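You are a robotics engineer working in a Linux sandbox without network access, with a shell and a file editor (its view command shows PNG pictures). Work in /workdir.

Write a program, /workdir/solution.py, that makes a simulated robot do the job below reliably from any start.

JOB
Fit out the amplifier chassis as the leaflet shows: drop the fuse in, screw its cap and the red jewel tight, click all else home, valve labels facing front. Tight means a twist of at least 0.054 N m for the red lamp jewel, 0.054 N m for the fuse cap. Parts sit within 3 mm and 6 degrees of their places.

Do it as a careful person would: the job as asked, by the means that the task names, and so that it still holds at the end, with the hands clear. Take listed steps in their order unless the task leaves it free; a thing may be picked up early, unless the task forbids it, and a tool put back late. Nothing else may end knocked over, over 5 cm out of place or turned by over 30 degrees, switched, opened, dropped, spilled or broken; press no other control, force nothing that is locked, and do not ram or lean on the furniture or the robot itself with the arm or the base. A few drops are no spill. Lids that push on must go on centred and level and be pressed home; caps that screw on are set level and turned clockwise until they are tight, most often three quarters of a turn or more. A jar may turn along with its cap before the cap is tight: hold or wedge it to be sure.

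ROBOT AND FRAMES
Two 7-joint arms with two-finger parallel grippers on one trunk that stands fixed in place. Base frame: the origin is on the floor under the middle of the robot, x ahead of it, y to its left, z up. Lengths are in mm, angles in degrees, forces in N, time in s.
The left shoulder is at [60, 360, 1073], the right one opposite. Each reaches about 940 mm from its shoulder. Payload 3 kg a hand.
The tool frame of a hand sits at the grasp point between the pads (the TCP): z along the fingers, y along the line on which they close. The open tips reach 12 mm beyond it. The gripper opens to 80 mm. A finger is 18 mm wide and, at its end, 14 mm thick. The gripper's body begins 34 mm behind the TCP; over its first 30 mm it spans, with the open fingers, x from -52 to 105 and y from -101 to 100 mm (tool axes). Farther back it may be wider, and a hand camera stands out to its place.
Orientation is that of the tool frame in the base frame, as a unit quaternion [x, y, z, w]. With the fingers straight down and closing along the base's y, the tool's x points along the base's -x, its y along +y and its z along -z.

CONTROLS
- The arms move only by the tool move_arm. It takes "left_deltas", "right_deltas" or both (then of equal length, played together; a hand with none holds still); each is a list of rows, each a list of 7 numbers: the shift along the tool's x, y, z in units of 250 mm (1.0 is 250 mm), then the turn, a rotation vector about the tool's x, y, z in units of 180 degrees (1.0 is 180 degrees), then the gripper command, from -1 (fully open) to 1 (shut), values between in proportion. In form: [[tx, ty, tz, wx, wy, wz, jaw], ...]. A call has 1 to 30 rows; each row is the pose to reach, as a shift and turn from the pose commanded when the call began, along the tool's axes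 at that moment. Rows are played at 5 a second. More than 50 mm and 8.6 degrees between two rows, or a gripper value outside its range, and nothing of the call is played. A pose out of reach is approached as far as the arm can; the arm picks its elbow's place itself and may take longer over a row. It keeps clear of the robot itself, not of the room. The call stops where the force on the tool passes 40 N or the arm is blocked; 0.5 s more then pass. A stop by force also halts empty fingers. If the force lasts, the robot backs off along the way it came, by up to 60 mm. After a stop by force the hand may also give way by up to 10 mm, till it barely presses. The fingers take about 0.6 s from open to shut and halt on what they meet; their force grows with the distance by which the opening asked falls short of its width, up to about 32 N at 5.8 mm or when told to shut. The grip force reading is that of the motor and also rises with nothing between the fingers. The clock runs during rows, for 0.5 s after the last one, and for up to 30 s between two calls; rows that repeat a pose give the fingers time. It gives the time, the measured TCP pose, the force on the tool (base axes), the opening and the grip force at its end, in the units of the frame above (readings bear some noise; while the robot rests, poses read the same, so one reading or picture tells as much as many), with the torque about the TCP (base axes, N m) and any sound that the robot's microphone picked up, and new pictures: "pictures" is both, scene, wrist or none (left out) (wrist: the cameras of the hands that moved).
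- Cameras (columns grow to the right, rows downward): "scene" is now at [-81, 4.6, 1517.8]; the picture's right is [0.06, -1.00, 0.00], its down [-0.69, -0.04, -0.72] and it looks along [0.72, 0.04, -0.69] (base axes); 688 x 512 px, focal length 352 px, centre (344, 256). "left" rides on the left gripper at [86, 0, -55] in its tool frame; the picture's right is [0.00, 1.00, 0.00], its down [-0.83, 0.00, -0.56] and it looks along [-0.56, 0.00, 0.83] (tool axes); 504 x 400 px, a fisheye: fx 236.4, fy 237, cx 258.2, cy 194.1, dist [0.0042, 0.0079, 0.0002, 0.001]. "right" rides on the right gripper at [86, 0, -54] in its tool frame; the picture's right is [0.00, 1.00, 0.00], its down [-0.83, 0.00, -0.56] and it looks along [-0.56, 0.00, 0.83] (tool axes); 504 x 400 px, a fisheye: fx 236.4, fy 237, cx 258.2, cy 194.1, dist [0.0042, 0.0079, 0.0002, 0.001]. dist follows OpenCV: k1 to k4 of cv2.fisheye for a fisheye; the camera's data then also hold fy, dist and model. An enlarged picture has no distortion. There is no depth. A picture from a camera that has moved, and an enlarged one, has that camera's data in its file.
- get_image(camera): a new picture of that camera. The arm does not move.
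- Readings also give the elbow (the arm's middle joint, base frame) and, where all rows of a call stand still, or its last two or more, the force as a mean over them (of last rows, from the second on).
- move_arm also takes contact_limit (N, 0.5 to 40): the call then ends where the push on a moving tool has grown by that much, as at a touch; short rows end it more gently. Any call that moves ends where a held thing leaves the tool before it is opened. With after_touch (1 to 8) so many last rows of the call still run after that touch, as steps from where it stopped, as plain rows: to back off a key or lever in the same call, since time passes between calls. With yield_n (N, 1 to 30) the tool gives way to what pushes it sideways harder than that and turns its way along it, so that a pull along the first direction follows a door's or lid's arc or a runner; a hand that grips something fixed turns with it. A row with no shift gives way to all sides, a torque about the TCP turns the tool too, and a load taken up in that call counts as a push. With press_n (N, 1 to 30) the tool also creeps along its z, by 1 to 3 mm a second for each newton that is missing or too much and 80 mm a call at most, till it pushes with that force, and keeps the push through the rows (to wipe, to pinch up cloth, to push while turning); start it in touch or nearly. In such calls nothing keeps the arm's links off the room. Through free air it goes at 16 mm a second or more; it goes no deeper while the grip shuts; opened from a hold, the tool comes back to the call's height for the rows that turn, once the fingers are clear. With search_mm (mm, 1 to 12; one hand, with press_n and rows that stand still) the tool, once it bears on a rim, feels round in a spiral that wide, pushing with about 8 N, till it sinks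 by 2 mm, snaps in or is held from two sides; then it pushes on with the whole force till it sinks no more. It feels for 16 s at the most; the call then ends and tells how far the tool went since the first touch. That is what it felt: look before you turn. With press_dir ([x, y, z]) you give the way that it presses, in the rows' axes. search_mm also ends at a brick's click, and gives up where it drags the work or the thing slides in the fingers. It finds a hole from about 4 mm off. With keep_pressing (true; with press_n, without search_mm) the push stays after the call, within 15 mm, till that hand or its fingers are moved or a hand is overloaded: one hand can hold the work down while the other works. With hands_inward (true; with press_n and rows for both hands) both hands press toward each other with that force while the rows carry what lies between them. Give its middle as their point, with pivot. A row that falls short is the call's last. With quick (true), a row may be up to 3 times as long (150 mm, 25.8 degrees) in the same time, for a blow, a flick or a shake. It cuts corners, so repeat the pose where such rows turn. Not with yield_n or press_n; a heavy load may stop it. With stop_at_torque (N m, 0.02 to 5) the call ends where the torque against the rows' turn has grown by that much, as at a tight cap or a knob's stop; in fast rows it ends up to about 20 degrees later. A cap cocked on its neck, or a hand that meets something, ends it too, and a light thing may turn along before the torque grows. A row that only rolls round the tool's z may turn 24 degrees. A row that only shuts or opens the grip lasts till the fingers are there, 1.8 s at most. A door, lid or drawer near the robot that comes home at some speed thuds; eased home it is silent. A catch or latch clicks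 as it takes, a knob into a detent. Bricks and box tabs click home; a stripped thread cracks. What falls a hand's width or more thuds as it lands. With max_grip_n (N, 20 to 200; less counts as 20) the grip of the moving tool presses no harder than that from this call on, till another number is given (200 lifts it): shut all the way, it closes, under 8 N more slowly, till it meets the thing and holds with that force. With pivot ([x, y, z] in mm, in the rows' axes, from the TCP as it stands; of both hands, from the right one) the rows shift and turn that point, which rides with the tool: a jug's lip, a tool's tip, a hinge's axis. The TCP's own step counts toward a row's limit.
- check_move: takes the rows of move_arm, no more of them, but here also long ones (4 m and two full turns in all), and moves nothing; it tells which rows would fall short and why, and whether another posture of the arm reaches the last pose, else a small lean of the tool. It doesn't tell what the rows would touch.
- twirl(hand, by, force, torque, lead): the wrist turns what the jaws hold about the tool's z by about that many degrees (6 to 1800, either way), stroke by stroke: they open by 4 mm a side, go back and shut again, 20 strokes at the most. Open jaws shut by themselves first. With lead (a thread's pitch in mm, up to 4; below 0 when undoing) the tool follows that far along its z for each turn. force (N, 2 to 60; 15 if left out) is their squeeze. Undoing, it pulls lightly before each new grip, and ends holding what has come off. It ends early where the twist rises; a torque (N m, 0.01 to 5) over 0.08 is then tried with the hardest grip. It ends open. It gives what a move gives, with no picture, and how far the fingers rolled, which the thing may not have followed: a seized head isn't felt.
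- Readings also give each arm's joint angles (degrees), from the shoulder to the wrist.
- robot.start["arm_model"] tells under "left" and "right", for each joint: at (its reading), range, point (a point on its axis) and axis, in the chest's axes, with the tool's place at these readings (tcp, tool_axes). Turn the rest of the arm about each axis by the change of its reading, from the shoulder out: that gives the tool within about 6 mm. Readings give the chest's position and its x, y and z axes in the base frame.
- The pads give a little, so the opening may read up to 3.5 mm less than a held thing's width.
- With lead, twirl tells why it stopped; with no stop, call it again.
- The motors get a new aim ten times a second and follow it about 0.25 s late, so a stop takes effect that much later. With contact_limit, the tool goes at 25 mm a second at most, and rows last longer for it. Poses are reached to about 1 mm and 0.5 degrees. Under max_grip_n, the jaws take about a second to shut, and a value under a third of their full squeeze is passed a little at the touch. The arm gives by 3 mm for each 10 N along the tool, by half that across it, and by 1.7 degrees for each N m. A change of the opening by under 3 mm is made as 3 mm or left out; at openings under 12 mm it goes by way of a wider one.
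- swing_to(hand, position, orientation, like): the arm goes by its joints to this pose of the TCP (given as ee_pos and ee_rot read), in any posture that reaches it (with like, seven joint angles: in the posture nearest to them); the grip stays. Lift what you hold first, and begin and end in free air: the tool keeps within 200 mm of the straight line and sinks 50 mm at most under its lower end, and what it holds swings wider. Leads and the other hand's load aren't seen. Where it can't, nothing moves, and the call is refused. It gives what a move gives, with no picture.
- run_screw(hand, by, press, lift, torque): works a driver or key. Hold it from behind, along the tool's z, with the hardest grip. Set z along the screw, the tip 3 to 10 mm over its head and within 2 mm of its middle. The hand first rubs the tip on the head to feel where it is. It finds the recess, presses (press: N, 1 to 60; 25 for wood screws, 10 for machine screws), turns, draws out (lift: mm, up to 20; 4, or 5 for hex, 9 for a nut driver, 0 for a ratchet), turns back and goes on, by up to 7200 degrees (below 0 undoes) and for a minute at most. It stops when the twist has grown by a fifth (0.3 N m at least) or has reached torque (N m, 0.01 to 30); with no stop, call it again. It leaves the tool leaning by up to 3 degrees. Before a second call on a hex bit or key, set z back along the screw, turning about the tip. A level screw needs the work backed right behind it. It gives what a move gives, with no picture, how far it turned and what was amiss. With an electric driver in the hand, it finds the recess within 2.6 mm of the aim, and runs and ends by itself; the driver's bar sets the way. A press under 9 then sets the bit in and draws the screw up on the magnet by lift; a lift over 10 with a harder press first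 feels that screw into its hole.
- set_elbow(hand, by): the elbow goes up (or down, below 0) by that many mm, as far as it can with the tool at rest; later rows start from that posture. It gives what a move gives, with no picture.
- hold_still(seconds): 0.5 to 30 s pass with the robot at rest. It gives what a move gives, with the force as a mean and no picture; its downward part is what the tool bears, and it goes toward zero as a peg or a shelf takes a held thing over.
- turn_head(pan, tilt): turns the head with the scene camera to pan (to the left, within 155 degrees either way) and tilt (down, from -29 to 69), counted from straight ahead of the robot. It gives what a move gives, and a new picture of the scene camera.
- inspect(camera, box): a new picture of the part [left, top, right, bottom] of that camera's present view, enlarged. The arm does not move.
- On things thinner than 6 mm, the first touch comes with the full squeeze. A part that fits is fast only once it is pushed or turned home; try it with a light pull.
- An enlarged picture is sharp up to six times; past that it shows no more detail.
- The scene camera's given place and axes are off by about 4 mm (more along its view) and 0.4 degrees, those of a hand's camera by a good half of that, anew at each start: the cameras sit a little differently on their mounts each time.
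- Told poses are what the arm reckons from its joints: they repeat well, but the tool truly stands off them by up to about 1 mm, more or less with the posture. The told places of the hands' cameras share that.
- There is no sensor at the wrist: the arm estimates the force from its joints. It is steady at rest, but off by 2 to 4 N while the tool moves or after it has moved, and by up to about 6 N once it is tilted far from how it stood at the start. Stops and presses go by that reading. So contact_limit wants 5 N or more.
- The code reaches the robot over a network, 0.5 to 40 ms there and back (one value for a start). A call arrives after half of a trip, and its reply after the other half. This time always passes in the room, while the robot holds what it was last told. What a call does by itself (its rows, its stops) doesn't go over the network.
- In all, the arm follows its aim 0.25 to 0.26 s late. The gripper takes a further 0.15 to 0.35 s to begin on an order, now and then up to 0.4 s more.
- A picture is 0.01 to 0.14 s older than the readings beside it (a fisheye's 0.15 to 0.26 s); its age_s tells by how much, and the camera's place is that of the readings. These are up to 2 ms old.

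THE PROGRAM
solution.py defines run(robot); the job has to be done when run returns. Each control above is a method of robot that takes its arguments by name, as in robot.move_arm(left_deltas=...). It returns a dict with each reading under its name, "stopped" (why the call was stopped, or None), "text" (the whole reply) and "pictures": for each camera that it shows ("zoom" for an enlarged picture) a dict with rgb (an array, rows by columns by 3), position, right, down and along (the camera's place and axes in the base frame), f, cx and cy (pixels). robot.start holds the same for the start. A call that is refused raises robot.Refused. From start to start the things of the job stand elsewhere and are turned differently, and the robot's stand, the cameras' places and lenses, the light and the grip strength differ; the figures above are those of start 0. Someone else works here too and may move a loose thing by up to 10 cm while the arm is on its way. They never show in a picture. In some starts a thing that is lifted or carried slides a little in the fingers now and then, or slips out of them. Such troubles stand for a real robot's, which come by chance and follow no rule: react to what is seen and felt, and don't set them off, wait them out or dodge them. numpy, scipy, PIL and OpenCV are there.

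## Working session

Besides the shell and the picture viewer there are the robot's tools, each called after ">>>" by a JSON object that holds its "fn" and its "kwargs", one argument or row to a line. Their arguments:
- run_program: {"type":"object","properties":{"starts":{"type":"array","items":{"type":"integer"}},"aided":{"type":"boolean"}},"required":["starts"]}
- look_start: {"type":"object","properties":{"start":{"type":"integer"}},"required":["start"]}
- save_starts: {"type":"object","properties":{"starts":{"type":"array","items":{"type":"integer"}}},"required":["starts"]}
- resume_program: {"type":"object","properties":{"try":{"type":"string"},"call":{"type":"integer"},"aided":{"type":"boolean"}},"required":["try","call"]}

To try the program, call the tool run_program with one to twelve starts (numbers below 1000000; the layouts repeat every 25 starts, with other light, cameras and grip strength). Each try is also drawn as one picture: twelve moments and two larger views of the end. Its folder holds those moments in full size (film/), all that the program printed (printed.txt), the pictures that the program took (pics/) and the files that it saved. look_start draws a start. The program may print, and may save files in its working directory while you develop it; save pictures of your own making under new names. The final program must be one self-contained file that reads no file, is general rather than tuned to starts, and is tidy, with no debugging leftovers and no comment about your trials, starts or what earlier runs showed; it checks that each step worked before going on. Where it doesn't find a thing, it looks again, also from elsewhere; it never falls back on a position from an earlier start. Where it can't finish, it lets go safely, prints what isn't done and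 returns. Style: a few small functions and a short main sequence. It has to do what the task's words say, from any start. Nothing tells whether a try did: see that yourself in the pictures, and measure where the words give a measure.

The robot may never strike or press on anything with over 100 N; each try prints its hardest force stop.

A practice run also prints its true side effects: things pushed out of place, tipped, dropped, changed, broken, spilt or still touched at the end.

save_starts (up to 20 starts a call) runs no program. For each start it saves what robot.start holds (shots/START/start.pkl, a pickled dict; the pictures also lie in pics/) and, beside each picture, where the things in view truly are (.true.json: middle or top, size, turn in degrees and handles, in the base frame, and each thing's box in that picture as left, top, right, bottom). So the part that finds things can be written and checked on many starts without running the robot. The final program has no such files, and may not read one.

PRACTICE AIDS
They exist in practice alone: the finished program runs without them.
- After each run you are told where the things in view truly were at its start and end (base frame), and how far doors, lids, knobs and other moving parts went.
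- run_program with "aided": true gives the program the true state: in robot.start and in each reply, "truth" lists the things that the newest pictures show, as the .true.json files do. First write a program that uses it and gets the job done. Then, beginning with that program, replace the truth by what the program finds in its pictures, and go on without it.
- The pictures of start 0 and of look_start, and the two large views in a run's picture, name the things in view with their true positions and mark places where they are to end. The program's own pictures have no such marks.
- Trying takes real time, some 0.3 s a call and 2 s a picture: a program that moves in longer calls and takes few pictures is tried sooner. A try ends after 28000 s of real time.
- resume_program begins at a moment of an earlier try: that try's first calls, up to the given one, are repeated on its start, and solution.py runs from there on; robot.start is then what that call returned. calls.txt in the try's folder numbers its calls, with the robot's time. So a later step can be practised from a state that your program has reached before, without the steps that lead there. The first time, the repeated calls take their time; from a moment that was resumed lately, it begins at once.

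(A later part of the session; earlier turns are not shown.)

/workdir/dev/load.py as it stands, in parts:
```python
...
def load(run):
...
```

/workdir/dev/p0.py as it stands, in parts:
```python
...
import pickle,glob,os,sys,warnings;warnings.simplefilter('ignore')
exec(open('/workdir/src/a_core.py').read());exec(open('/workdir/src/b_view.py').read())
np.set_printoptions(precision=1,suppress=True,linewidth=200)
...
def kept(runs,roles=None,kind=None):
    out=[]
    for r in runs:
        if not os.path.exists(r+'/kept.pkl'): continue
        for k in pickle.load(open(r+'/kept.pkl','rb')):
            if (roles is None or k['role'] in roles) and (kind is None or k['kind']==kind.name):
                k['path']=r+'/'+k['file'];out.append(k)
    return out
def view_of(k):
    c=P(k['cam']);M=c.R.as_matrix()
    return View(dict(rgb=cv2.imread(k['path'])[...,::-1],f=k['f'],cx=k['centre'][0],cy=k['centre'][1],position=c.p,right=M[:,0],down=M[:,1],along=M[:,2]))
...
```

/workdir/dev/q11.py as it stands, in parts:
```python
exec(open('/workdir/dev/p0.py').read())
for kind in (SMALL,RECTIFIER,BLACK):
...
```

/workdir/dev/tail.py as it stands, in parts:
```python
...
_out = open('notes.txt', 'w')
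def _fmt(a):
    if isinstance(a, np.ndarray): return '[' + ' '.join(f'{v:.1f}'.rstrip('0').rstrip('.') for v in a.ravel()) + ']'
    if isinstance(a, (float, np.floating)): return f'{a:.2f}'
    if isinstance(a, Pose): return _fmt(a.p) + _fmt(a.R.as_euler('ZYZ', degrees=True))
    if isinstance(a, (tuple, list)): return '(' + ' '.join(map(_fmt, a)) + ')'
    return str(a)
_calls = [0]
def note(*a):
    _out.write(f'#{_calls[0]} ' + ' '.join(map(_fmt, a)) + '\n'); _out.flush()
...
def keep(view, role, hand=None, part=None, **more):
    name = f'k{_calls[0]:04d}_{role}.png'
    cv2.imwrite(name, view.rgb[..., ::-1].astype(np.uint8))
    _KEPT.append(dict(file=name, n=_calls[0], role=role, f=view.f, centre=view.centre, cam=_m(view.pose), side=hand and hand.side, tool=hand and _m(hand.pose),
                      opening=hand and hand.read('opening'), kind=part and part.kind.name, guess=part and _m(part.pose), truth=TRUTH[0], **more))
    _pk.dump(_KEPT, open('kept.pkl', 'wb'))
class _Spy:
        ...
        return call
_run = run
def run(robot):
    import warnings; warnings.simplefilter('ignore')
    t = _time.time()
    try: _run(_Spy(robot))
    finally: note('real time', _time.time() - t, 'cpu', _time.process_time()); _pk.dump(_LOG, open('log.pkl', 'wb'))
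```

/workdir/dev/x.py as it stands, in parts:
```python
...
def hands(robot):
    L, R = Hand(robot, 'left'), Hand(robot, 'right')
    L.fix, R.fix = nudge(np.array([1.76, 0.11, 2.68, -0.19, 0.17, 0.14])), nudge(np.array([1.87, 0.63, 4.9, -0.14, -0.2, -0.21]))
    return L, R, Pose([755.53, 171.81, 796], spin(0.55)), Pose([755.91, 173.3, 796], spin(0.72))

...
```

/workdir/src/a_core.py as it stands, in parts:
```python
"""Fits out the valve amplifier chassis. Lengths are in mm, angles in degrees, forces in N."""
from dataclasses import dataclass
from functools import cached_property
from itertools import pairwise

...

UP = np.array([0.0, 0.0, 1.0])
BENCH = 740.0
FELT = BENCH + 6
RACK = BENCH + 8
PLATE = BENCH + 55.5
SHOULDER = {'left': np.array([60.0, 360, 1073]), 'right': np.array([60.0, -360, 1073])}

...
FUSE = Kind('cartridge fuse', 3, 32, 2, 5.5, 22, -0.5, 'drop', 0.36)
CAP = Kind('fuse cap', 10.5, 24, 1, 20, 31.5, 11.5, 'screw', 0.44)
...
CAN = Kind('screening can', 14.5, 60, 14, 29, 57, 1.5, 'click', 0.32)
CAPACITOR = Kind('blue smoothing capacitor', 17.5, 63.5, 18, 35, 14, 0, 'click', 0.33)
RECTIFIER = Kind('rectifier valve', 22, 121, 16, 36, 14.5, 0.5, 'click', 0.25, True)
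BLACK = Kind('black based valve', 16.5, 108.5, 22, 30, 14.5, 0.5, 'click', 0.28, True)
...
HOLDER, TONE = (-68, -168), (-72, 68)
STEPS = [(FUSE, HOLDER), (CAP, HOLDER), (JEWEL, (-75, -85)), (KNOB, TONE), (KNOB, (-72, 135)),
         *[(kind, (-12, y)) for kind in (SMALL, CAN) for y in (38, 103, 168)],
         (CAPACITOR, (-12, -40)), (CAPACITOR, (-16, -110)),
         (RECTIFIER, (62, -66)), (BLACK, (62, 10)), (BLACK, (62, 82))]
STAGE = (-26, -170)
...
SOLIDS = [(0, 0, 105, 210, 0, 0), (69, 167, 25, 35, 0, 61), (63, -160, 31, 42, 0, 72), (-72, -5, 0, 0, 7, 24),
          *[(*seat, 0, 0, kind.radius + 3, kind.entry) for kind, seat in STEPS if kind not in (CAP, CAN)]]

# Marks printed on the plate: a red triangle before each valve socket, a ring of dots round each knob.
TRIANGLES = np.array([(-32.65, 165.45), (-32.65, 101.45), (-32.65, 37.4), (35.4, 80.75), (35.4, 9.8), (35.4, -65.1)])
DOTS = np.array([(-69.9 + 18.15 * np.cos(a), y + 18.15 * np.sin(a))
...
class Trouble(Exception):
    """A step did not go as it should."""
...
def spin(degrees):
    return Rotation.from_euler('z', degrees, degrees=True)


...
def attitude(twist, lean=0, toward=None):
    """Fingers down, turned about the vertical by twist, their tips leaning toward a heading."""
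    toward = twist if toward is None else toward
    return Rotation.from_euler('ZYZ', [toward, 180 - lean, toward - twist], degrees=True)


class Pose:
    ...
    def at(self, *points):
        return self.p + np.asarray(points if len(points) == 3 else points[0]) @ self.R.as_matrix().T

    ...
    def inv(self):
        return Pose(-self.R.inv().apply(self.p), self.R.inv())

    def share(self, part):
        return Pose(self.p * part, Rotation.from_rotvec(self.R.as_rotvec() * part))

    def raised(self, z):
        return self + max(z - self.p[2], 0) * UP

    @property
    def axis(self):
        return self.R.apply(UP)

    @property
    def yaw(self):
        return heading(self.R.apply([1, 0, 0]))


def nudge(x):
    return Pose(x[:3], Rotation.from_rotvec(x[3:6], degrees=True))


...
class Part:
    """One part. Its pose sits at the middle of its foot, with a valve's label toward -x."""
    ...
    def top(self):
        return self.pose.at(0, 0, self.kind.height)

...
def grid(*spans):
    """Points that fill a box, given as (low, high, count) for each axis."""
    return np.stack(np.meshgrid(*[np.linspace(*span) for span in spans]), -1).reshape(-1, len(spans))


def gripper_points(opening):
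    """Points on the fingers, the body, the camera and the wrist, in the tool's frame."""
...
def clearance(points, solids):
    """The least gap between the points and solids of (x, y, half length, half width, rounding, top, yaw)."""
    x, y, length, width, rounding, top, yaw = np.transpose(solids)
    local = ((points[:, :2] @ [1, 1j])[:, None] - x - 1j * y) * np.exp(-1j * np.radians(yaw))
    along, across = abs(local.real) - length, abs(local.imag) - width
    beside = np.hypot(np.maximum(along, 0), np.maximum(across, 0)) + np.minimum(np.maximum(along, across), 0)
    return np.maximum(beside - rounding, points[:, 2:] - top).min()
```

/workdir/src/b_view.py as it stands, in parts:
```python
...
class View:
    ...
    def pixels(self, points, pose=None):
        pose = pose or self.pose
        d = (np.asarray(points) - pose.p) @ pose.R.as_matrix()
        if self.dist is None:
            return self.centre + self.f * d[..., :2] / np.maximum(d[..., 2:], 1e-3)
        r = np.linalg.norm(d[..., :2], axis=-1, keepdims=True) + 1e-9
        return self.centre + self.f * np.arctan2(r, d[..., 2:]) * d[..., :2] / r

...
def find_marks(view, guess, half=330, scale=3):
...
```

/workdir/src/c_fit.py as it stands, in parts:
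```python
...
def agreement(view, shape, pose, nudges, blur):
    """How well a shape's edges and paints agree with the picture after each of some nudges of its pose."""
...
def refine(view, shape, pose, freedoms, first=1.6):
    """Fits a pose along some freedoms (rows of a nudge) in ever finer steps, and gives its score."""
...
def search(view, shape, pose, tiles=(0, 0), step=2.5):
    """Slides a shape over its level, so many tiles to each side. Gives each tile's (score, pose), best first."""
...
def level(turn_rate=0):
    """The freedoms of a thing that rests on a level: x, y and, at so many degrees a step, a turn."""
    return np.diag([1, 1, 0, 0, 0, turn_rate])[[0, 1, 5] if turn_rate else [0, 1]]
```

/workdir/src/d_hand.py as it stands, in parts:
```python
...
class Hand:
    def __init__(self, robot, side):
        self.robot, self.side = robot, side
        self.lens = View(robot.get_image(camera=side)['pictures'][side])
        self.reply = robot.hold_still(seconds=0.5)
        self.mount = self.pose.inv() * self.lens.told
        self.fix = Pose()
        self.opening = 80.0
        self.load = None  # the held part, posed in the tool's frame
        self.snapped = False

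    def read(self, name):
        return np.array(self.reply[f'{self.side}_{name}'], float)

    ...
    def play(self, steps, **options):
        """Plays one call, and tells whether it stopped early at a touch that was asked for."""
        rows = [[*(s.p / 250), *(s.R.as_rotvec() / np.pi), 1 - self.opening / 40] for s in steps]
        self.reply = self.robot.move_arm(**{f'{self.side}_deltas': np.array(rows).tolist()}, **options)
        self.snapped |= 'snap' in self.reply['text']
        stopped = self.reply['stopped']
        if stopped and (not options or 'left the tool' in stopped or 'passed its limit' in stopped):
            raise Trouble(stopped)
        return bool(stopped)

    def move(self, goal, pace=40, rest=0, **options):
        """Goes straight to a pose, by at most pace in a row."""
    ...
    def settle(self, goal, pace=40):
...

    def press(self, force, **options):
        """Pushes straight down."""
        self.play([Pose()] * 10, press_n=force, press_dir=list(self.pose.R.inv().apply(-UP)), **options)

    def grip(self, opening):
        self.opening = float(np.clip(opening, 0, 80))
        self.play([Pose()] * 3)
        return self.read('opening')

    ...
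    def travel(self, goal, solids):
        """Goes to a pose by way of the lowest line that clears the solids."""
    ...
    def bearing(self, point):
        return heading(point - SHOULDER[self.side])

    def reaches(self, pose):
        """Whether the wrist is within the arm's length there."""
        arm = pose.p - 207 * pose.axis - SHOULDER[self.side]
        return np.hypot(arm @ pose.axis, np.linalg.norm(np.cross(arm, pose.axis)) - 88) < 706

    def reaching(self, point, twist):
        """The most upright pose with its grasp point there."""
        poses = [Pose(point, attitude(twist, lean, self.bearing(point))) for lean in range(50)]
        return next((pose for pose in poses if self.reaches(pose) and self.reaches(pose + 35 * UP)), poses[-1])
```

```bash
cd /workdir; cat > src/e_find.py <<'EOF'


# ---------------------------------------------------------------- the bench and what is known of it

class Head:
    def __init__(self, robot):
        self.robot, self.whole = robot, None
        self.error = np.zeros(3)  # of the camera's told place

    def view(self, picture):
        return View(picture, picture['position'] - self.error)

    def turn(self, pan):
        self.whole = self.view(self.robot.turn_head(pan=pan, tilt=38)['pictures']['scene'])

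    def look(self, point, length, width, height):
        """An enlarged picture of a box that reaches so far to each side of a point."""
        corners = self.whole.pixels(point + grid((-length, length, 2), (-width, width, 2), (0, height, 2)))
        box = np.clip([corners.min(0), corners.max(0)], 0, self.whole.rgb.shape[1::-1]).astype(int)
        return self.view(self.robot.inspect(camera='scene', box=box.ravel().tolist())['pictures']['zoom'])


class Bench:
    def __init__(self, robot):
        self.robot, self.head = robot, Head(robot)
        self.hands = self.left, self.right = Hand(robot, 'left'), Hand(robot, 'right')
        self.chassis = self.home = self.tray = None
        self.loose, self.fitted, self.done = [], [], []

    def seat(self, kind, place, height=None):
        return self.chassis * Pose([*place, kind.home if height is None else height])

    def floor(self, kind, point):
        """The height of what a loose part rests on there."""
        for base, size, height in ((self.chassis, (105, 210), PLATE), (self.tray, (114, 97), FELT)):
            if base and (abs(base.inv().at(point)[:2]) < size).all():
                return height
        return RACK if kind.valve else BENCH

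    def solids(self, but=None):
        solids = [(0, 0, 9999, 9999, 0, BENCH, 0)]
        for base, table in ((self.chassis, SOLIDS), (self.tray, TRAY_SOLIDS)):
            solids += [(*base.at(x, y, 0)[:2], *size, base.p[2] + top, base.yaw) for x, y, *size, top in table if base]
        parts = self.loose + [Part(kind, self.seat(kind, place)) for kind, place in self.fitted]
        return np.array(solids + [part.solid for part in parts if part is not but])

    def missing(self):
        """The kinds of the parts that are neither fitted nor found, once for each."""
        have = Counter(kind for kind, _ in self.fitted) + Counter(part.kind for part in self.loose)
        return Counter(kind for kind, _ in STEPS) - have

    def park(self, *hands):
        for hand in hands:
            rest = Pose([450, 600 if hand is self.left else -400, 1080], attitude(0))
            if np.linalg.norm(hand.pose.p - rest.p) > 20:
                hand.travel(rest, self.solids())

    def go(self, hand, pose, but=None):
        self.park(self.right if hand is self.left else self.left)
        hand.travel(pose, self.solids(but))


# ---------------------------------------------------------------- finding things with the head's camera

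def find_chassis(bench):
    bench.park(*bench.hands)
    for pan in (10, -5, 25):
        bench.head.turn(pan)
        for _, guess in search(bench.head.whole, CHASSIS, Pose([830, 150, PLATE]), (3, 4), 5)[:4]:
            score, pose = refine(bench.head.look(guess.p, 130, 235, 0), CHASSIS, guess, level(0.5), 3.2)
            note('scene chassis', score, pose.p, pose.yaw)
            if score > 0.33:
                return pose
    raise Trouble('the chassis is not to be seen')


def find_tray(bench):
    guess = Pose([*bench.home.at(-90, -340, 0)[:2], TRAY_RIM])
    view = bench.head.look(guess.p, 240, 230, 0)
    guesses = [search(view, TRAY, guess * Pose(R=spin(turn)), (1, 1), 5)[0][1] for turn in (-10, 0, 10)]
    score, pose = max((refine(view, TRAY, guess, level(0.6), 3.2) for guess in guesses), key=score_of)
    note('tray', score, pose.p, pose.yaw)
    return pose if score > 0.25 else None


def sightings(view, centre, kind, lying):
    """The likeliest poses of a kind of part round a point, with their scores."""
    if lying:
        shape, freedoms = BODIES[kind], level(60 / kind.height)
        poses = [Pose(centre + kind.radius * UP, spin(turn) * LYING) for turn in range(0, 360, 15)]
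    else:
        shape, freedoms = SHAPES[kind] + BLOCK if kind is FUSE else SHAPES[kind], level(kind.valve * 50 / kind.radius)
        poses = [Pose(centre)]
    found = sorted((hit for pose in poses for hit in search(view, shape, pose, (2, 3))), key=score_of, reverse=True)
    return [refine(view, shape, pose, freedoms) for score, pose in found[:6] if score > kind.least / 2]


def hidden(bench, part):
    """Whether something known already stands in a part's place or in front of its top."""
    sight = bench.head.whole.pose.p - part.top
    ray = part.top + np.arange(0, 200, 4)[:, None] * sight / np.linalg.norm(sight)
    return clearance(np.r_[[part.middle], ray], bench.solids()) < -3


def find_parts(bench, views, lying):
    """Adds the missing parts that show in the views to the loose ones, the clearest first."""
    found = [(score / kind.least, Part(kind, pose)) for kind in bench.missing() for centre, view in views
             for score, pose in sightings(view, centre, kind, lying)]
    for clarity, part in sorted(found, key=score_of, reverse=True):
        part.pose += (bench.floor(part.kind, part.middle) + lying * part.kind.radius - part.pose.p[2]) * UP
        if clarity > 1 and part.kind in bench.missing() and not hidden(bench, part):
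            bench.loose.append(part)
            note('   found', part.kind.name, clarity, part.pose.p, part.pose.yaw, lying, error(part))
        elif clarity > .8 and error(part) is None and not hidden(bench, part): note('   false', part.kind.name, clarity, part.pose.p)


def survey(bench):
    """Finds the chassis, the tray and every part that is not fitted yet."""
    chassis = find_chassis(bench)
    if np.linalg.norm(chassis.p - bench.chassis.p) > 8:
        bench.chassis = chassis
    bench.tray, bench.loose, views = find_tray(bench) or bench.tray, [], []
    cells = [[[*bench.home.at(x, y, 0)[:2], FELT] for x in rows for y in (-420, -140, 140, 420)]
             for rows in ((-230, -30), (-430, 170))]
    for centres in (cells[0], [bench.chassis.at(0, y, 0) for y in (-100, 100)], cells[1]):
        if bench.missing():
            views = [(centre, bench.head.look(centre, 125, 165, 110)) for centre in np.array(centres)]
            for lying in (False, True):
                find_parts(bench, views, lying)
    note('survey', len(bench.loose), [k.name for k in bench.missing()])


# ---------------------------------------------------------------- measuring with a hand's camera

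def look_at(hand, part):
    return hand.look(part.middle, 70 + 0.6 * part.kind.height)


def locate(bench, hand, part):
    """Takes the exact pose of a loose part."""
    kind, view = part.kind, look_at(hand, part)
    keep(view, 'pick', hand, part)
    guess = search(view, SHAPES[kind], part.pose)[0][1]
    freedoms, turns = (level(50 / kind.radius), range(-12, 13, 6)) if kind.valve else (level(), [0])
    score, pose = max((refine(view, SHAPES[kind], guess * Pose(R=spin(turn)), freedoms, 0.8) for turn in turns), key=score_of)
    note('located', kind.name, score, pose.p - part.pose.p, pose.yaw - part.pose.yaw, error(Part(kind, pose)))
    if score < kind.least:
        raise Trouble(f'the {kind.name} is not where it was')
    part.pose = pose


def inspect_load(hand):
    """Sees how the held part sits in the fingers: it may be off centre, have slid along its axis or have tipped."""
    kind, pose = hand.load.kind, hand.pose * hand.load.pose
    view, shape = look_at(hand, Part(kind, pose)), SHAPES[kind]
    keep(view, 'held', hand, Part(kind, pose))
    across = hand.pose.R.apply([0, 1, 0])
    x, y, z = np.c_[[np.cross(across, pose.axis), across, pose.axis], np.zeros((3, 3))]
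    slides = np.arange(-24, 25)[:, None] * z
    slid = pose + slides[agreement(view, shape, pose, slides, 1).argmax(), :3]
    best = max(refine(view, shape, pose, [x, y], 0.8), refine(view, shape, slid, [z, y], 0.8), key=score_of)
    tipped = refine(view, shape, best[1], [x, z, np.roll(y, 3) * 57 / kind.height - x / 2])
    score, seen = tipped if tipped[0] > 1.4 * best[0] else best
    note('held', 'SLID' * bool(np.linalg.norm(seen.p - pose.p) > 2.5), score, tipped[0], seen.p - pose.p, error(Part(kind, seen)))
    if score > 0.7 * kind.least:
        hand.load.pose = hand.pose.inv() * seen


def locate_seat(bench, hand, kind, place):
    """The pose of a part in its seat, as this hand's camera sees the seat."""
    foot = bench.seat(kind, place, 0)
    view = hand.look(foot.p + 10 * UP, 90)
    keep(view, 'seat', hand, Part(kind, foot))
    score, seen = refine(view, SEATS[kind], foot, level())
    note('seat', score, seen.p - foot.p)
    if score < 0.19:
        raise Trouble(f'the seat of the {kind.name} is not where it was')
    return seen + kind.home * UP


def standing_proud(hand, kind, seat):
    """By how much a part stands higher than it should in its seat."""
    view = look_at(hand, Part(kind, seat))
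    keep(view, 'done', hand, Part(kind, seat))
    shape, (x, y, z) = BODIES[kind], np.eye(6)[:3]
    rises = np.arange(-2, 16)[:, None] * z
    guess = seat + rises[agreement(view, shape, seat, rises, 1).argmax(), :3]
    across = np.r_[hand.pose.R.apply([0, 1, 0]), 0, 0, 0]
    score, seen = refine(view, shape, guess, [z, across], 0.8)
    note('proud', kind.name, score, seen.p - seat.p, error(Part(kind, seen)))
    return seen.p[2] - seat.p[2] if score > 0.6 * kind.least else np.inf
EOF
python3 - <<'EOF'
s=open('/workdir/src/a_core.py').read()
s=s.replace("from dataclasses import dataclass\n","from collections import Counter\nfrom dataclasses import dataclass\n")
s=s.replace("PLATE = BENCH + 55.5\n","TRAY_RIM = BENCH + 12\nPLATE = BENCH + 55.5\n")
s=s.replace("UP = np.array([0.0, 0.0, 1.0])\n","UP = np.array([0.0, 0.0, 1.0])\nLYING = Rotation.from_euler('y', 90, degrees=True)\n")
s=s.replace("for kind, seat in STEPS if kind not in (CAP, CAN)]]\n","""for kind, seat in STEPS if kind not in (CAP, CAN)]]
TRAY_SOLIDS = [(0, 0, 114, 97, 0, FELT - TRAY_RIM), *[(x, 0, 0, 97, 3, 0) for x in (-114, 114)],
               *[(0, y, 114, 0, 3, 0) for y in (-97, 97)]]
""")
open('/workdir/src/a_core.py','w').write(s)
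EOF
sed -n 1,12p runs/021_start1/notes.txt | cut -c1-200; grep -E "twirl" runs/021_start1/notes.txt | cut -c1-250 | sed -n '1,3p;21,24p'; grep -E "^#[0-9]+ (touch|in |grip)" runs/021_start1/notes.txt | cut -c1-150 | head -24
```

```text
#16 survey 16
#21 chassis [814.5 220.6 795.5] -0.12
#21 stroke False 41.56 [742.6 288.7 811.5][-90 180 0]
#29 pulled 41.56 [19.3 -3.5 -2]
#35 chassis [777.4 224.6 795.5] 5.25
#35 stroke True 67.53 [725 51 811.5][-90 180 0]
#42 pulled 67.53 [14 11 -15.3]
#49 chassis [738.7 230.1 795.5] -4.05
#49 stroke False 3.73 [671.7 303 811.5][-90 180 0]
#57 pulled 3.73 [19.8 6.1 -0.2]
#64 chassis [733.9 229.5 795.5] -3.16
#64 stroke False -1.11 [665.7 301.3 811.5][-90 180 0]
#271    > twirl fingers rolled: 100.0 | strokes: 2
#271 twirl [-0.9 2.3 0.5] 127.69 [14 39.2 13.5 99.5 -12.5 42.8 -18.4] 352.60
#275    > twirl fingers rolled: 100.0 | strokes: 2
#307    > twirl fingers rolled: 100.0 | strokes: 2
#307 twirl [-0.5 4.7 -2.1] 127.28 [14.5 39.2 12.8 99.7 -12.1 42.4 -19.2] 486.40
#311    > twirl fingers rolled: 64.0 | strokes: 3 | stopped: the twist at the wrist rose to the torque asked for
#311 twirl [1 2.5 -4.1] 136.46 [16.2 39.7 11 98.8 -10.5 42.8 -11.1] 507.40
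#228 grip cartridge fuse left 0 0 [5] [-0.5 0.3 0]
#239 touch cartridge fuse [0.2 0.7 20.4] [-0.5 1 -0.2]
#240 in cartridge fuse False [-0.7 2.1 4.1] [0.7 0.4 0.1] [5]
#253 grip fuse cap left 8 0 [20.2] [0 0.5 -0.3]
#263 touch fuse cap [0.3 -0.6 9] [0.2 -0.2 0.5]
#263 in fuse cap False [0.3 -0.6 9] [0.2 -0.2 0.5] [20.2]
#320 grip red lamp jewel left 0 0 [21.8] [-0.3 -1.1 1]
#329 touch red lamp jewel [0.4 0.7 6.6] [-0.1 1.3 -0.2]
#329 in red lamp jewel False [0.4 0.7 6.6] [-0.1 1.3 -0.2] [21.8]
#383 grip amplifier knob left 8 0 [25.9] [0.7 0.3 0.1]
#394 touch amplifier knob [-0.3 -0 10.4] [0.2 -0.3 1.2]
#395 in amplifier knob True [-0.6 2.6 0.1] [0.7 -0.8 0.3] [25.9]
#410 grip amplifier knob right 0 80 [25.7] [-1.3 0.7 0.5]
#435 grip amplifier knob left 0 0 [25.7] [-0.9 0.7 -0.9]
#447 touch amplifier knob [0.2 -0 10.9] [0.2 0.4 1.6]
#448 in amplifier knob True [-1.2 2 -0.4] [1.6 0.1 2.3] [25.7]
#458 grip small valve left 0 0 [19.9] [-0.1 0.3 -0.8]
#470 touch small valve [0.2 0.6 6.8] [-1.2 -0.7 0.8]
#471 in small valve True [1.3 2 -0.4] [-11.5 4.1 30] [19.9]
#484 grip small valve left 0 0 [19.9] [0.1 -0.4 0.4]
#495 touch small valve [0.4 1.3 6.3] [-0.3 0.3 0]
#496 in small valve True [1 2.3 -0.4] [-11.6 4.2 30.1] [19.9]
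#508 grip small valve left 0 -32 [19.2] [-0.4 -0.2 -0.4]
#520 touch small valve [-0.4 0.7 6.8] [-0.4 0.2 0.1]
```

```bash
cd /workdir; cp -r src old/src_v2; cat > src/f_job.py <<'EOF'


# ---------------------------------------------------------------- moving the chassis

def sight_chassis(bench, hand):
    """Takes the chassis' pose from its printed marks."""
    for twist in (-60, 0, -90):
        bench.go(hand, hand.reaching(bench.chassis.at(-120, 60, 130), twist))
        found = find_marks(hand.look(bench.chassis.at(-40, 70, 0), 220), bench.chassis)
        if found:
            bench.chassis = found[0]
            return
    bench.chassis = find_chassis(bench)


def pull(bench, place, stroke):
    """Takes a post on the chassis between the fingers and draws it toward the robot."""
    hand, post = bench.left, bench.chassis.at(*place, 16)
    grasp = hand.reaching(post, -90)
    if place == TONE and grasp.axis[2] < -0.95:
        grasp += 30 * np.hypot(*grasp.axis[:2]) * UP
    else:
        grasp = hand.reaching(post, hand.bearing(post))
    hand.opening = 40
    bench.go(hand, grasp + 35 * UP)
    with suppress(Trouble):
        hand.lower(grasp)
        hand.grip(0)
        hand.move(hand.pose + [-stroke - 3, np.clip(bench.home.p[1] - bench.chassis.p[1], -6, 6), 0], 6, rest=2)
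        note('pulled', place, stroke, hand.read('wrist_force'))
        hand.move(hand.pose + hand.read('wrist_force') * 0.2)
    hand.grip(40)
    hand.move(hand.pose + 40 * UP)


def draw_closer(bench):
    """Walks the chassis within reach, pulling at the tone shaft and the fuse holder by turns."""
    goal = max(735, bench.home.p[0] - 190)
    for _ in range(20):
        way, yaw = bench.chassis.p[0] - goal, bench.chassis.yaw
        note('chassis', bench.chassis.p, yaw)
        if way < 8 and abs(yaw) < 3.5:
            return
        if yaw > 2:
            pull(bench, HOLDER, min((yaw + np.clip(way / 25, -1, 1.5)) * 9, 45))
        else:
            pull(bench, TONE, np.clip(way, 12, min((4.5 - yaw) * 9, 45)))
        sight_chassis(bench, bench.left)


def push_back(bench):
    """Walks the chassis back to where it stood, pushing at the two ends of its front by turns."""
    hand = bench.left

    def pushing(x, y):
        point = bench.home.at(x, y, -8)
        return Pose(point, attitude(0, max(12, hand.least_lean(point, 0)), hand.bearing(point)))

    for _ in range(4):
        bench.chassis = find_chassis(bench)
        way = bench.home.p[0] - bench.chassis.p[0]
        note('back', bench.chassis.p - bench.home.p, bench.chassis.yaw)
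        if way < 15:
            return
        stops = [-way, -way, *np.linspace(-way, 0, int(way / 25) + 2)[1:], 0]
        hand.opening = 0
        bench.go(hand, pushing(-way - 145, 170))
        for reached, stop, y in zip(stops, stops[2:], cycle((170, -125))):
            near = pushing(reached - 140, y)
            hand.move(hand.pose + [near.p[0] - hand.pose.p[0], 0, 0])
            hand.move(near)
            hand.move(pushing(stop - 115, y), 5, rest=1, contact_limit=34)
            note('pushed', y, hand.read('wrist_force'), hand.pose.p - pushing(stop - 115, y).p)
        hand.move(hand.pose + [-40, 0, 0])
        bench.chassis = bench.home
    raise Trouble('the chassis does not slide back')


def calibrate(bench, hand):
    """Finds how the camera sits on the hand from the marks, seen at three turns of the wrist."""
    above = bench.chassis.at(-40, 70, 170)
    while not hand.reaches(Pose(above + [15, 0, 0], attitude(0))):
        above += spin(hand.bearing(above)).apply([-10, 0, 0])
    sights = []
    for twist in (-70, 0, 70):
        bench.go(hand, Pose(above, attitude(hand.bearing(above) + twist)))
        view = hand.look(bench.chassis.at(-25, 60, 0), 250)
        found = find_marks(view, bench.chassis)
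        if found and np.linalg.norm(found[0].p - bench.chassis.p) < 25:
            sights.append((view, *found[1:]))

    def placed(x):
        return bench.chassis * Pose([x[6], x[7], 0], spin(x[8]))

    def misfit(x):
        errors = [(view.pixels(placed(x).at(marks), view.told * nudge(x)) - pixels).ravel() / view.f * 1500
                  for view, marks, pixels in sights]
        return np.concatenate(errors + [x[:3] / 2, x[3:6] / 0.25])

    best = least_squares(misfit, np.zeros(9), loss='soft_l1').x
    hand.fix, bench.chassis = nudge(best), placed(best)
    note('calibrated', hand.side, len(sights), best, bench.chassis.p, bench.chassis.yaw)


# ---------------------------------------------------------------- choosing a grasp

LEANS = (0, 8, 16, 24, 32, 40)
TWISTS = range(-80, 81, 16)


def grasp_pose(kind, pose, lean, twist):
    """The tool's pose on an upright part."""
    rise = kind.height - kind.depth + (lean / 12 if kind.height < 30 else 0)
    return pose * Pose(rise * UP, attitude(twist, lean))


def grasp_costs(hand, kind, pose, solids):
    """How awkward each lean and twist is for a part in this pose."""
    points = gripper_points(kind.width + 14)
    solids = solids[(np.hypot(*(solids[:, :2] - pose.p[:2]).T) > 5) | (solids[:, 2] > 50)]
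    costs = np.full((len(LEANS), len(TWISTS)), np.inf)
    for i, j in np.ndindex(costs.shape):
        tool = grasp_pose(kind, pose, LEANS[i], TWISTS[j])
        turn = abs(TWISTS[j] + pose.yaw - hand.bearing(tool.p))
        if turn < 105 and hand.reaches(tool) and hand.reaches(tool + 70 * UP):
            gap = clearance(tool.at(points), solids)
            if gap > 1:
                costs[i, j] = LEANS[i] + abs(TWISTS[j]) / 10 + 2 * max(7 - gap, 0)
    return costs


def plan(bench, part, start, goal):
    """The easiest way to carry a part to a pose with one hand: (cost, hand, lean, first twist, last twist)."""
    plans = []
    for hand in bench.hands:
        first, last = (grasp_costs(hand, part.kind, pose, bench.solids(part)) for pose in (start, goal))
        costs = first[:, :, None] + last[:, None, :]
        if part.kind.valve:
            costs += np.where(np.eye(len(TWISTS)), 0, np.inf)
        i, j, k = np.unravel_index(costs.argmin(), costs.shape)
        plans.append((costs[i, j, k], hand, LEANS[i], TWISTS[j], TWISTS[k]))
    return min(plans, key=score_of)


# ---------------------------------------------------------------- handling the parts

def pick(bench, part, hand, lean, twist):
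    kind = part.kind
    hand.opening = kind.width + 14
    bench.go(hand, grasp_pose(kind, part.pose, lean, twist) + (kind.depth + 50) * UP)
    locate(bench, hand, part)
    grasp = grasp_pose(kind, part.pose, lean, twist)
    hand.move(grasp + (kind.depth + 22) * UP, rest=1)
    hand.lower(grasp)
    width = hand.grip(0)
    note('grip', kind.name, hand.side, lean, twist, width, hand.read('wrist_force'))
    if abs(width - kind.width) > 3:
        raise Trouble(f'the fingers missed the {kind.name}')
    hand.load, hand.origin = Part(kind, hand.pose.inv() * part.pose), part.pose
    bench.loose.remove(part)
    hand.move(hand.pose + 25 * UP, 8)


def let_go(hand):
    kind, hand.load = hand.load.kind, None
    hand.grip(kind.width + 14)
    hand.move(hand.pose + (kind.depth + 45) * UP, 20, rest=2)


def set_down(bench, hand, goal):
    bench.go(hand, goal * hand.load.pose.inv() + 35 * UP)
    inspect_load(hand)
    tool = goal * hand.load.pose.inv()
    hand.settle(tool + 25 * UP)
    hand.move(tool + -3 * UP, 3, contact_limit=6)
    bench.loose.append(Part(hand.load.kind, goal))
    let_go(hand)
    return bench.loose[-1]


def fetch(bench, kind, seat):
    """Picks up a part for a seat, changing hands on the plate if need be. Gives the hand and the part's turn."""
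    parts = [part for part in bench.loose if part.kind is kind and not part.lying]
    if not parts:
        raise Trouble(f'no {kind.name} is to be seen')
    part = min(parts, key=lambda part: np.linalg.norm(part.top - seat.p))
    stage = bench.seat(kind, STAGE, 0)
    direct, onto, onward = (plan(bench, part, *way) for way in ((part.pose, seat), (part.pose, stage), (stage, seat)))
    if onto[0] + onward[0] + 55 < direct[0] and not kind.valve and kind is not FUSE:
        cost, hand, lean, first, last = onto
        note('plan stage', kind.name, cost, hand.side, lean, first, last)
        pick(bench, part, hand, lean, first)
        part = set_down(bench, hand, stage * Pose(R=spin(last - first)))
        part.pose, direct = stage, onward
    cost, hand, lean, first, last = direct
    note('plan', kind.name, cost, hand.side, lean, first, last)
    if cost == np.inf:
        raise Trouble(f'the {kind.name} is out of reach')
    pick(bench, part, hand, lean, first)
    return hand, last - first


def insert(bench, hand, place, turn):
    """Brings the held part into its seat, and gives the pose that it is to have there."""
    kind, turned = hand.load.kind, Pose(R=spin(turn))
    rim = kind.entry - kind.home
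    stop, inside = {'drop': (8, 14), 'screw': (2, 5), 'click': (0, min(rim, 14) - 3)}[kind.fit]
    for _ in range(3):
        bench.go(hand, bench.seat(kind, place) * turned * hand.load.pose.inv() + (rim + 35) * UP)
        inspect_load(hand)
        seat = locate_seat(bench, hand, kind, place)
        tool = seat * turned * hand.load.pose.inv()
        hand.lower(tool + (rim + 6) * UP)
        hand.snapped = False
        hand.move(tool + stop * UP, 3, contact_limit=6)
        note('touch', kind.name, hand.pose.p - tool.p, hand.read('wrist_force'))
        if hand.pose.p[2] - tool.p[2] > inside:
            hand.press(28 if kind.fit == 'click' else 5, search_mm=4)
        if kind.fit == 'click' and not hand.snapped and hand.pose.p[2] - tool.p[2] < inside:
            hand.press(30)
        note('in', kind.name, hand.snapped, hand.pose.p - tool.p, hand.read('wrist_force'), hand.read('opening'))
        if hand.snapped or hand.pose.p[2] - tool.p[2] < inside:
            return seat
    raise Trouble(f'the {kind.name} does not find its seat')


def thumb(bench, hand, kind, seat):
    """Presses on the top of a part with shut fingers."""
    tip = hand.reaching(Part(kind, seat).top + 12 * UP, 0)
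    hand.opening = 0
    bench.go(hand, tip + 30 * UP)
    hand.move(tip + -4 * UP, 2, contact_limit=34)
    note('THUMB', kind.name, hand.snapped, hand.pose.p - tip.p, hand.read('wrist_force'))
    hand.opening = kind.width + 14
    hand.move(tip + 45 * UP, 20, rest=2)


def screw(bench, hand, kind, seat):
    """Turns a part down its thread in short strokes, and tells whether it got tight."""
    grasp = grasp_pose(kind, seat + 3 * UP, 0, 50)
    if not hand.reaches(grasp + 30 * UP):
        hand = bench.left
    hand.opening = kind.width + 14
    bench.go(hand, grasp + 30 * UP)
    hand.lower(grasp)
    for stroke in range(16):
        hand.settle(grasp + -min(stroke * 100 / 360, 3) * UP, 8)
        hand.reply = bench.robot.twirl(hand=hand.side, by=100, force=15, torque=0.1, lead=1)
        if tight := 'torque asked for' in hand.reply['text']:
            break
    note('twirl', stroke, hand.pose.p - grasp.p, hand.pose.yaw)
    hand.move(hand.pose + 45 * UP, 20, rest=2)
    return tight


def secure(bench, hand, kind, seat):
    """Screws or presses a part that sits in its seat till it is fast, and tells whether it is."""
    fast = hand.snapped or kind.fit == 'drop'
    for attempt in range(4):
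        proud = standing_proud(hand, kind, seat)
        if proud == np.inf and not fast:
            bench.fitted.pop()
            raise Trouble(f'the {kind.name} has left its seat')
        if fast and (hand.snapped or proud < 2.5) or attempt == 3:
            return fast
        if kind.fit == 'screw':
            fast = screw(bench, hand, kind, seat)
        else:
            thumb(bench, hand, kind, seat)
            fast = hand.snapped or kind.fit == 'drop'


def fit(bench, kind, place):
    hand, turn = fetch(bench, kind, bench.seat(kind, place))
    seat = insert(bench, hand, place, turn)
    bench.fitted.append((kind, place))
    let_go(hand)
    if secure(bench, hand, kind, seat):
        bench.done.append((kind, place))


def free_hands(bench):
    """Puts back what a hand still holds, and lifts the hands away from the work."""
    for hand in bench.hands:
        hand.reply = bench.robot.hold_still(seconds=1)
        if hand.load and hand.read('opening') > hand.load.kind.width - 4:
            with suppress(Trouble):
                set_down(bench, hand, hand.origin)
        hand.load = None
        if hand.pose.p[2] < PLATE + 200:
            with suppress(Trouble):
                hand.grip(max(hand.read('opening') + 10, hand.opening))
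                hand.move(hand.pose + 60 * UP, 15)
    bench.park(*bench.hands)


# ---------------------------------------------------------------- the job

def prepare(bench):
    bench.home = bench.chassis = find_chassis(bench)
    sight_chassis(bench, bench.left)
    bench.home = bench.chassis
    draw_closer(bench)
    for hand in bench.hands:
        calibrate(bench, hand)
    bench.head.error = find_chassis(bench).p - bench.chassis.p
    survey(bench)


def attempt(bench, action, *arguments, tries=3):
    """Does a step. After trouble, it looks the bench over anew and tries again."""
    for _ in range(tries):
        try:
            return action(bench, *arguments)
        except (Trouble, bench.robot.Refused) as trouble:
            print(f'Trouble: {trouble}')
            note('TROUBLE', trouble, bench.left.pose.p, bench.right.pose.p)
            with suppress(Trouble, bench.robot.Refused):
                free_hands(bench)
                survey(bench)


def assemble(bench):
    for k, step in enumerate(STEPS):
        beneath = [earlier for earlier in STEPS[:k] if earlier[1] == step[1]]
        if step not in bench.fitted and all(earlier in bench.done for earlier in beneath):
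            attempt(bench, fit, *step)


def run(robot):
    bench = Bench(robot)
    attempt(bench, prepare)
    if bench.home:
        assemble(bench)
        assemble(bench)
        attempt(bench, push_back)
    attempt(bench, free_hands)
    for kind, place in STEPS:
        if (kind, place) not in bench.done:
            print(f'Not done: the {kind.name} at {place}')
EOF
python3 - <<'EOF'
s=open('/workdir/src/a_core.py').read()
s=s.replace("from dataclasses import dataclass\n","from contextlib import suppress\nfrom dataclasses import dataclass\n").replace("from itertools import pairwise","from itertools import cycle, pairwise")
s=s.replace("22, 121, 16, 36,","22, 121, 18, 38,")
s=s.replace("""    @property
    def solid(self):""","""    @property
    def lying(self):
        return self.pose.axis[2] < 0.5

    @property
    def solid(self):""")
open('/workdir/src/a_core.py','w').write(s)
s=open('/workdir/src/d_hand.py').read()
s=s.replace("(not options or 'left the tool' in stopped or 'passed its limit' in stopped)","(not options or 'left the tool' in stopped)")
s=s.replace("        self.snapped = False\n","        self.origin = None  # where it was picked up\n        self.snapped = False\n")
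s=s.replace("    def press(self",'''    def lower(self, goal):
        """Goes gently to a pose, where nothing should be in the way."""
        if self.move(goal, 5, contact_limit=10):
            raise Trouble(f'something is in the way of the {self.side} hand')
        self.settle(goal)

    def press(self''')
a=s.index("    def reaching(")
s=s[:a]+'''    def least_lean(self, point, twist):
        poses = {lean: Pose(point, attitude(twist, lean, self.bearing(point))) for lean in range(50)}
        return next((lean for lean, pose in poses.items() if self.reaches(pose) and self.reaches(pose + 35 * UP)), 50)

    def reaching(self, point, twist):
        """The most upright pose with its grasp point there."""
        return Pose(point, attitude(twist, self.least_lean(point, twist), self.bearing(point)))
'''
open('/workdir/src/d_hand.py','w').write(s)
s=open('/workdir/dev/tail.py').read()
s=s.replace("    try: _run(_Spy(robot))\n","    try: (globals().get('dev_run') or _run)(_Spy(robot))\n    except Exception:\n        import traceback; note(traceback.format_exc()); print('CRASH', traceback.format_exc()[-200:])\n")
s=s.replace("_run = run\n",'''def error(part):
    c = [t for t in TRUTH[0] if t['name'] == part.kind.name]
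    if not c: return None
    t = min(c, key=lambda t: np.linalg.norm(t['centre'] - part.middle))
    d = part.middle - t['centre']
    return None if np.linalg.norm(d) > 25 else ('err', d, t['tilt'], (part.pose.yaw - t['yaw'] - 90) * part.kind.valve)
_look = Head.look
def _kept_look(self, point, *a):
    v = _look(self, point, *a); keep(v, 'cell', centre3=point, size=a); return v
Head.look = _kept_look
_run = run
''')
open('/workdir/dev/tail.py','w').write(s)
EOF
cat > dev/build.sh <<'EOF'
#!/bin/bash
cd /workdir
cat src/a_core.py src/b_view.py src/c_shapes.py src/c_fit.py src/d_hand.py src/e_find.py src/f_job.py dev/tail.py $1 > solution.py
python3 -m pyflakes solution.py 2>/dev/null; python3 -c "import solution"
EOF
cat > dev/only_survey.py <<'EOF'

def dev_run(robot):
    bench = Bench(robot)
    prepare(bench)
    note('truth', [(t['name'], t['centre'], t['tilt']) for t in TRUTH[0] if t['tilt'] > 10 or 'tray' in t['name']])
EOF
dev/build.sh dev/only_survey.py
```

```text
(no output)
```

```bash
cd /workdir; cat > dev/fake.py <<'EOF'
exec(open('/workdir/dev/p0.py').read())
for f in ('d_hand','e_find','f_job'): exec(open(f'/workdir/src/{f}.py').read())
TRUTH=[[]];QUIET=[False]
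src=open('/workdir/dev/tail.py').read()
exec(src[src.index('def _fmt'):src.index('_calls = [0]')]);exec(src[src.index('def error'):src.index('_look = Head')])
def note(*a):
    if not QUIET[0]: print(*map(_fmt,a))
def keep(*a,**k): pass
def fake_bench():
    b=Bench.__new__(Bench);b.head=Head(None);b.hands=[]
    for side in('left','right'):
        h=Hand.__new__(Hand);h.side=side;h.load=None;b.hands.append(h)
    b.left,b.right=b.hands;b.chassis=b.home=b.tray=None;b.loose,b.fitted,b.done=[],[],[]
    return b
EOF
cat > dev/q12.py <<'EOF'
exec(open('/workdir/dev/fake.py').read())
import time
for r in ('021_start6','021_start0'):
    r='/workdir/runs/'+r;K=kept([r],['scene']);V=[view_of(k) for k in K];TRUTH[0]=K[1]['truth']
    b=fake_bench();b.head.whole=view_of(kept([r],['full'])[0])
    b.head.look=lambda p,*a:max(V,key=lambda v:-np.linalg.norm(v.pixels(p)-[344,256]))
    b.head.turn=lambda pan:None;b.park=lambda *a:None
    t=time.time();b.home=b.chassis=find_chassis(b);survey(b);print(time.time()-t)
    b.chassis=Pose([735,b.home.p[1],PLATE],spin(-3));out=[]
    for kind,place in STEPS:
        seat=b.seat(kind,place);parts=[p for p in b.loose if p.kind is kind and not p.lying]
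        if not parts: continue
        part=min(parts,key=lambda part:np.linalg.norm(part.top-seat.p));stage=b.seat(kind,STAGE,0)
        c=[plan(b,part,*w) for w in((part.pose,seat),(part.pose,stage),(stage,seat))]
        out.append(f'{kind.name[:5]} {c[0][0]:.0f}{c[0][1].side[0]}/{c[1][0]+c[2][0]:.0f}');b.loose.remove(part);b.fitted.append((kind,place))
    print(out)
EOF
python3 dev/q12.py
```

```text
scene chassis 0.57 [811.7 216.3 795.5] -0.30
scene chassis 0.57 [811.7 216.3 795.5] -0.30
tray 0.51 [681 -117.9 752] -0.36
   found screening can 1.88 [689 -182.2 746] 0.00 False (err [-9 -3.2 0] 0 0.00)
   found cartridge fuse 1.79 [606.4 -181.8 746] 0.00 False (err [-8.6 -2.8 0] 0 0.00)
   found black based valve 1.75 [728.4 622.7 748] 0.00 False (err [-2.6 -3.3 0.2] 0 0.00)
   found screening can 1.74 [689.7 -54.4 746] 0.00 False (err [-8.3 -3.4 0] 0 0.00)
   found rectifier valve 1.72 [726.8 498.5 748] -1.82 False (err [-4.2 -3.5 0.5] 0 -1.82)
   found blue smoothing capacitor 1.64 [755.8 -158.5 746] 0.00 False (err [-9.2 -3.5 0.8] 0 0.00)
   found black based valve 1.57 [728 560.6 748] -1.82 False (err [-3 -3.4 0.2] 0 -1.82)
   found blue smoothing capacitor 1.53 [756.2 -78.6 746] 0.00 False (err [-8.8 -3.6 0.8] 0 0.00)
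   found amplifier knob 1.51 [642.1 -96.2 746] 0.00 False (err [-7.9 -3.2 0.5] 0 0.00)
   found amplifier knob 1.47 [597.6 -49.7 746] 0.00 False (err [-7.4 -2.7 0.5] 0 0.00)
   found red lamp jewel 1.46 [594.3 -121.6 746] 0.00 False (err [-7.7 -2.6 -0.2] 0 0.00)
   found fuse cap 1.34 [640.8 -147.9 746] 0.00 False (err [-9.2 -2.9 0] 0 0.00)
   found small valve 1.19 [642.1 499.7 748] -0.95 False (err [-3.9 -3.3 0.2] 0 -0.95)
   found small valve 1.10 [643.1 561.8 748] -0.95 False (err [-2.9 -3.2 0.2] 0 -0.95)
   found small valve 1.06 [643.8 623.7 748] -1.90 False (err [-2.2 -3.3 0.2] 0 -1.90)
   false amplifier knob 0.94 [859.9 338.4 795.5]
   false amplifier knob 0.94 [860.1 338.3 795.5]
   false amplifier knob 0.85 [859.9 268.7 795.5]
   found screening can 1.56 [721.6 68.1 810] -90.00 True None
   false screening can 1.51 [783.3 72.9 810]
   false screening can 1.49 [827.2 66.3 810]
   false screening can 1.47 [581 -82 760.5]
   false screening can 1.39 [784.8 370.8 810]
   false screening can 1.35 [629.8 -82.4 760.5]
   false screening can 1.35 [745.5 375.1 810]
   false screening can 1.34 [838.8 -53.1 754.5]
   false screening can 1.33 [635 577.8 754.5]
   false screening can 1.32 [634.8 577.9 754.5]
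   false screening can 1.32 [580.4 -235.4 754.5]
   false screening can 1.29 [763.3 -83.1 760.5]
   false screening can 1.24 [634.6 373.2 754.5]
   false screening can 1.24 [634.6 373.2 754.5]
   false screening can 1.22 [741.4 373 810]
   false screening can 1.22 [594.8 578.3 754.5]
   false screening can 1.22 [594.6 578.4 754.5]
   false screening can 1.19 [769.7 558 754.5]
   false screening can 1.16 [829.7 377.1 810]
   false screening can 1.16 [829.7 377.2 810]
   false screening can 1.16 [747.7 545.5 754.5]
   false screening can 1.14 [592.9 504.9 754.5]
   false screening can 1.14 [526.4 -235.2 754.5]
   false screening can 1.12 [701.4 -7.3 754.5]
   false screening can 1.12 [592.7 492.1 754.5]
   false screening can 1.12 [591.9 452.1 754.5]
   false screening can 1.10 [633.7 504.3 754.5]
   false screening can 1.06 [681.9 -8.2 754.5]
   false screening can 1.04 [633.7 480.6 754.5]
   false screening can 1.03 [674.9 173.6 754.5]
   false screening can 1.02 [674.9 178.4 754.5]
   false screening can 1.02 [676 381.9 754.5]
   false screening can 1.01 [630.1 -21.2 760.5]
   false screening can 1.00 [866.8 -92.1 754.5]
   false screening can 0.98 [591.6 -21.2 760.5]
survey 16 ()
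25.25179696083069
['cartr 0l/inf', 'fuse  10l/inf', 'red l 0l/inf', 'ampli 9l/inf', 'ampli 4l/inf', 'small 0l/inf', 'small 0l/inf', 'small 6l/inf', 'scree 12l/20', 'scree 34l/8', 'blue  55r/16', 'blue  22r/15', 'recti 3l/3', 'black 10l/10', 'black 0l/0']
scene chassis 0.59 [865.5 222.7 795.5] 0.50
scene chassis 0.59 [865.5 222.7 795.5] 0.50
tray 0.45 [738 -113.6 752] 0.24
   found screening can 1.93 [747.2 -49.4 746] 0.00 False (err [-0.8 1.6 0] 0 0.00)
   found screening can 1.87 [748.1 -178.1 746] 0.00 False (err [0.1 0.9 0] 0 0.00)
   found screening can 1.82 [747.5 -113.8 746] 0.00 False (err [-0.5 1.2 0] 0 0.00)
   found small valve 1.80 [680.1 505.6 748] -1.90 False (err [-2.9 2.6 0.2] 0 -0.90)
   found cartridge fuse 1.79 [664.6 -178.6 746] 0.00 False (err [-0.4 0.4 0] 0 0.00)
   found black based valve 1.77 [766.6 628.9 748] 0.00 False (err [-4.4 3.9 0.2] 0 1.00)
   found rectifier valve 1.76 [765 504.5 748] -1.36 False (err [-3 3.5 0.5] 0 -0.36)
   found small valve 1.66 [681.6 629.8 748] 1.90 False (err [-4.4 3.8 0.2] 0 2.90)
   found small valve 1.65 [680.8 567.9 748] -0.95 False (err [-4.2 2.9 0.2] 0 0.05)
   found blue smoothing capacitor 1.64 [815.2 -153.6 746] 0.00 False (err [0.2 1.4 0.8] 0 0.00)
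   found amplifier knob 1.63 [699.2 -92 746] 0.00 False (err [-0.8 1 0.5] 0 0.00)
   found blue smoothing capacitor 1.61 [814.6 -73.2 746] 0.00 False (err [-0.4 1.8 0.8] 0 0.00)
   found black based valve 1.60 [766.4 566.6 748] -2.42 False (err [-3.6 3.6 0.2] 0 -1.42)
   found red lamp jewel 1.39 [651.6 -118.2 746] 0.00 False (err [-0.4 0.8 -0.2] 0 0.00)
   found fuse cap 1.39 [698.9 -144.2 746] 0.00 False (err [-1.1 0.8 0] 0 0.00)
   found amplifier knob 1.33 [789.6 -239.2 740] 0.00 False (err [-6.4 2.8 0.5] 0 -0.00)
   false small valve 0.87 [766.6 3.5 748]
   false amplifier knob 0.86 [918 277.9 795.5]
   false small valve 0.82 [848.6 4.1 748]
   false amplifier knob 0.80 [917.5 347.2 795.5]
survey 16 ()
11.825072765350342
['cartr 0r/4', 'fuse  21r/23', 'red l 0l/4', 'ampli 26l/32', 'ampli infl/15', 'small 0l/4', 'small 0l/4', 'small 3l/13', 'scree 19l/3', 'scree 34l/0', 'scree 82l/0', 'blue  56r/22', 'blue  16r/0', 'recti 2l/2', 'black 10l/10', 'black 0l/0']
```

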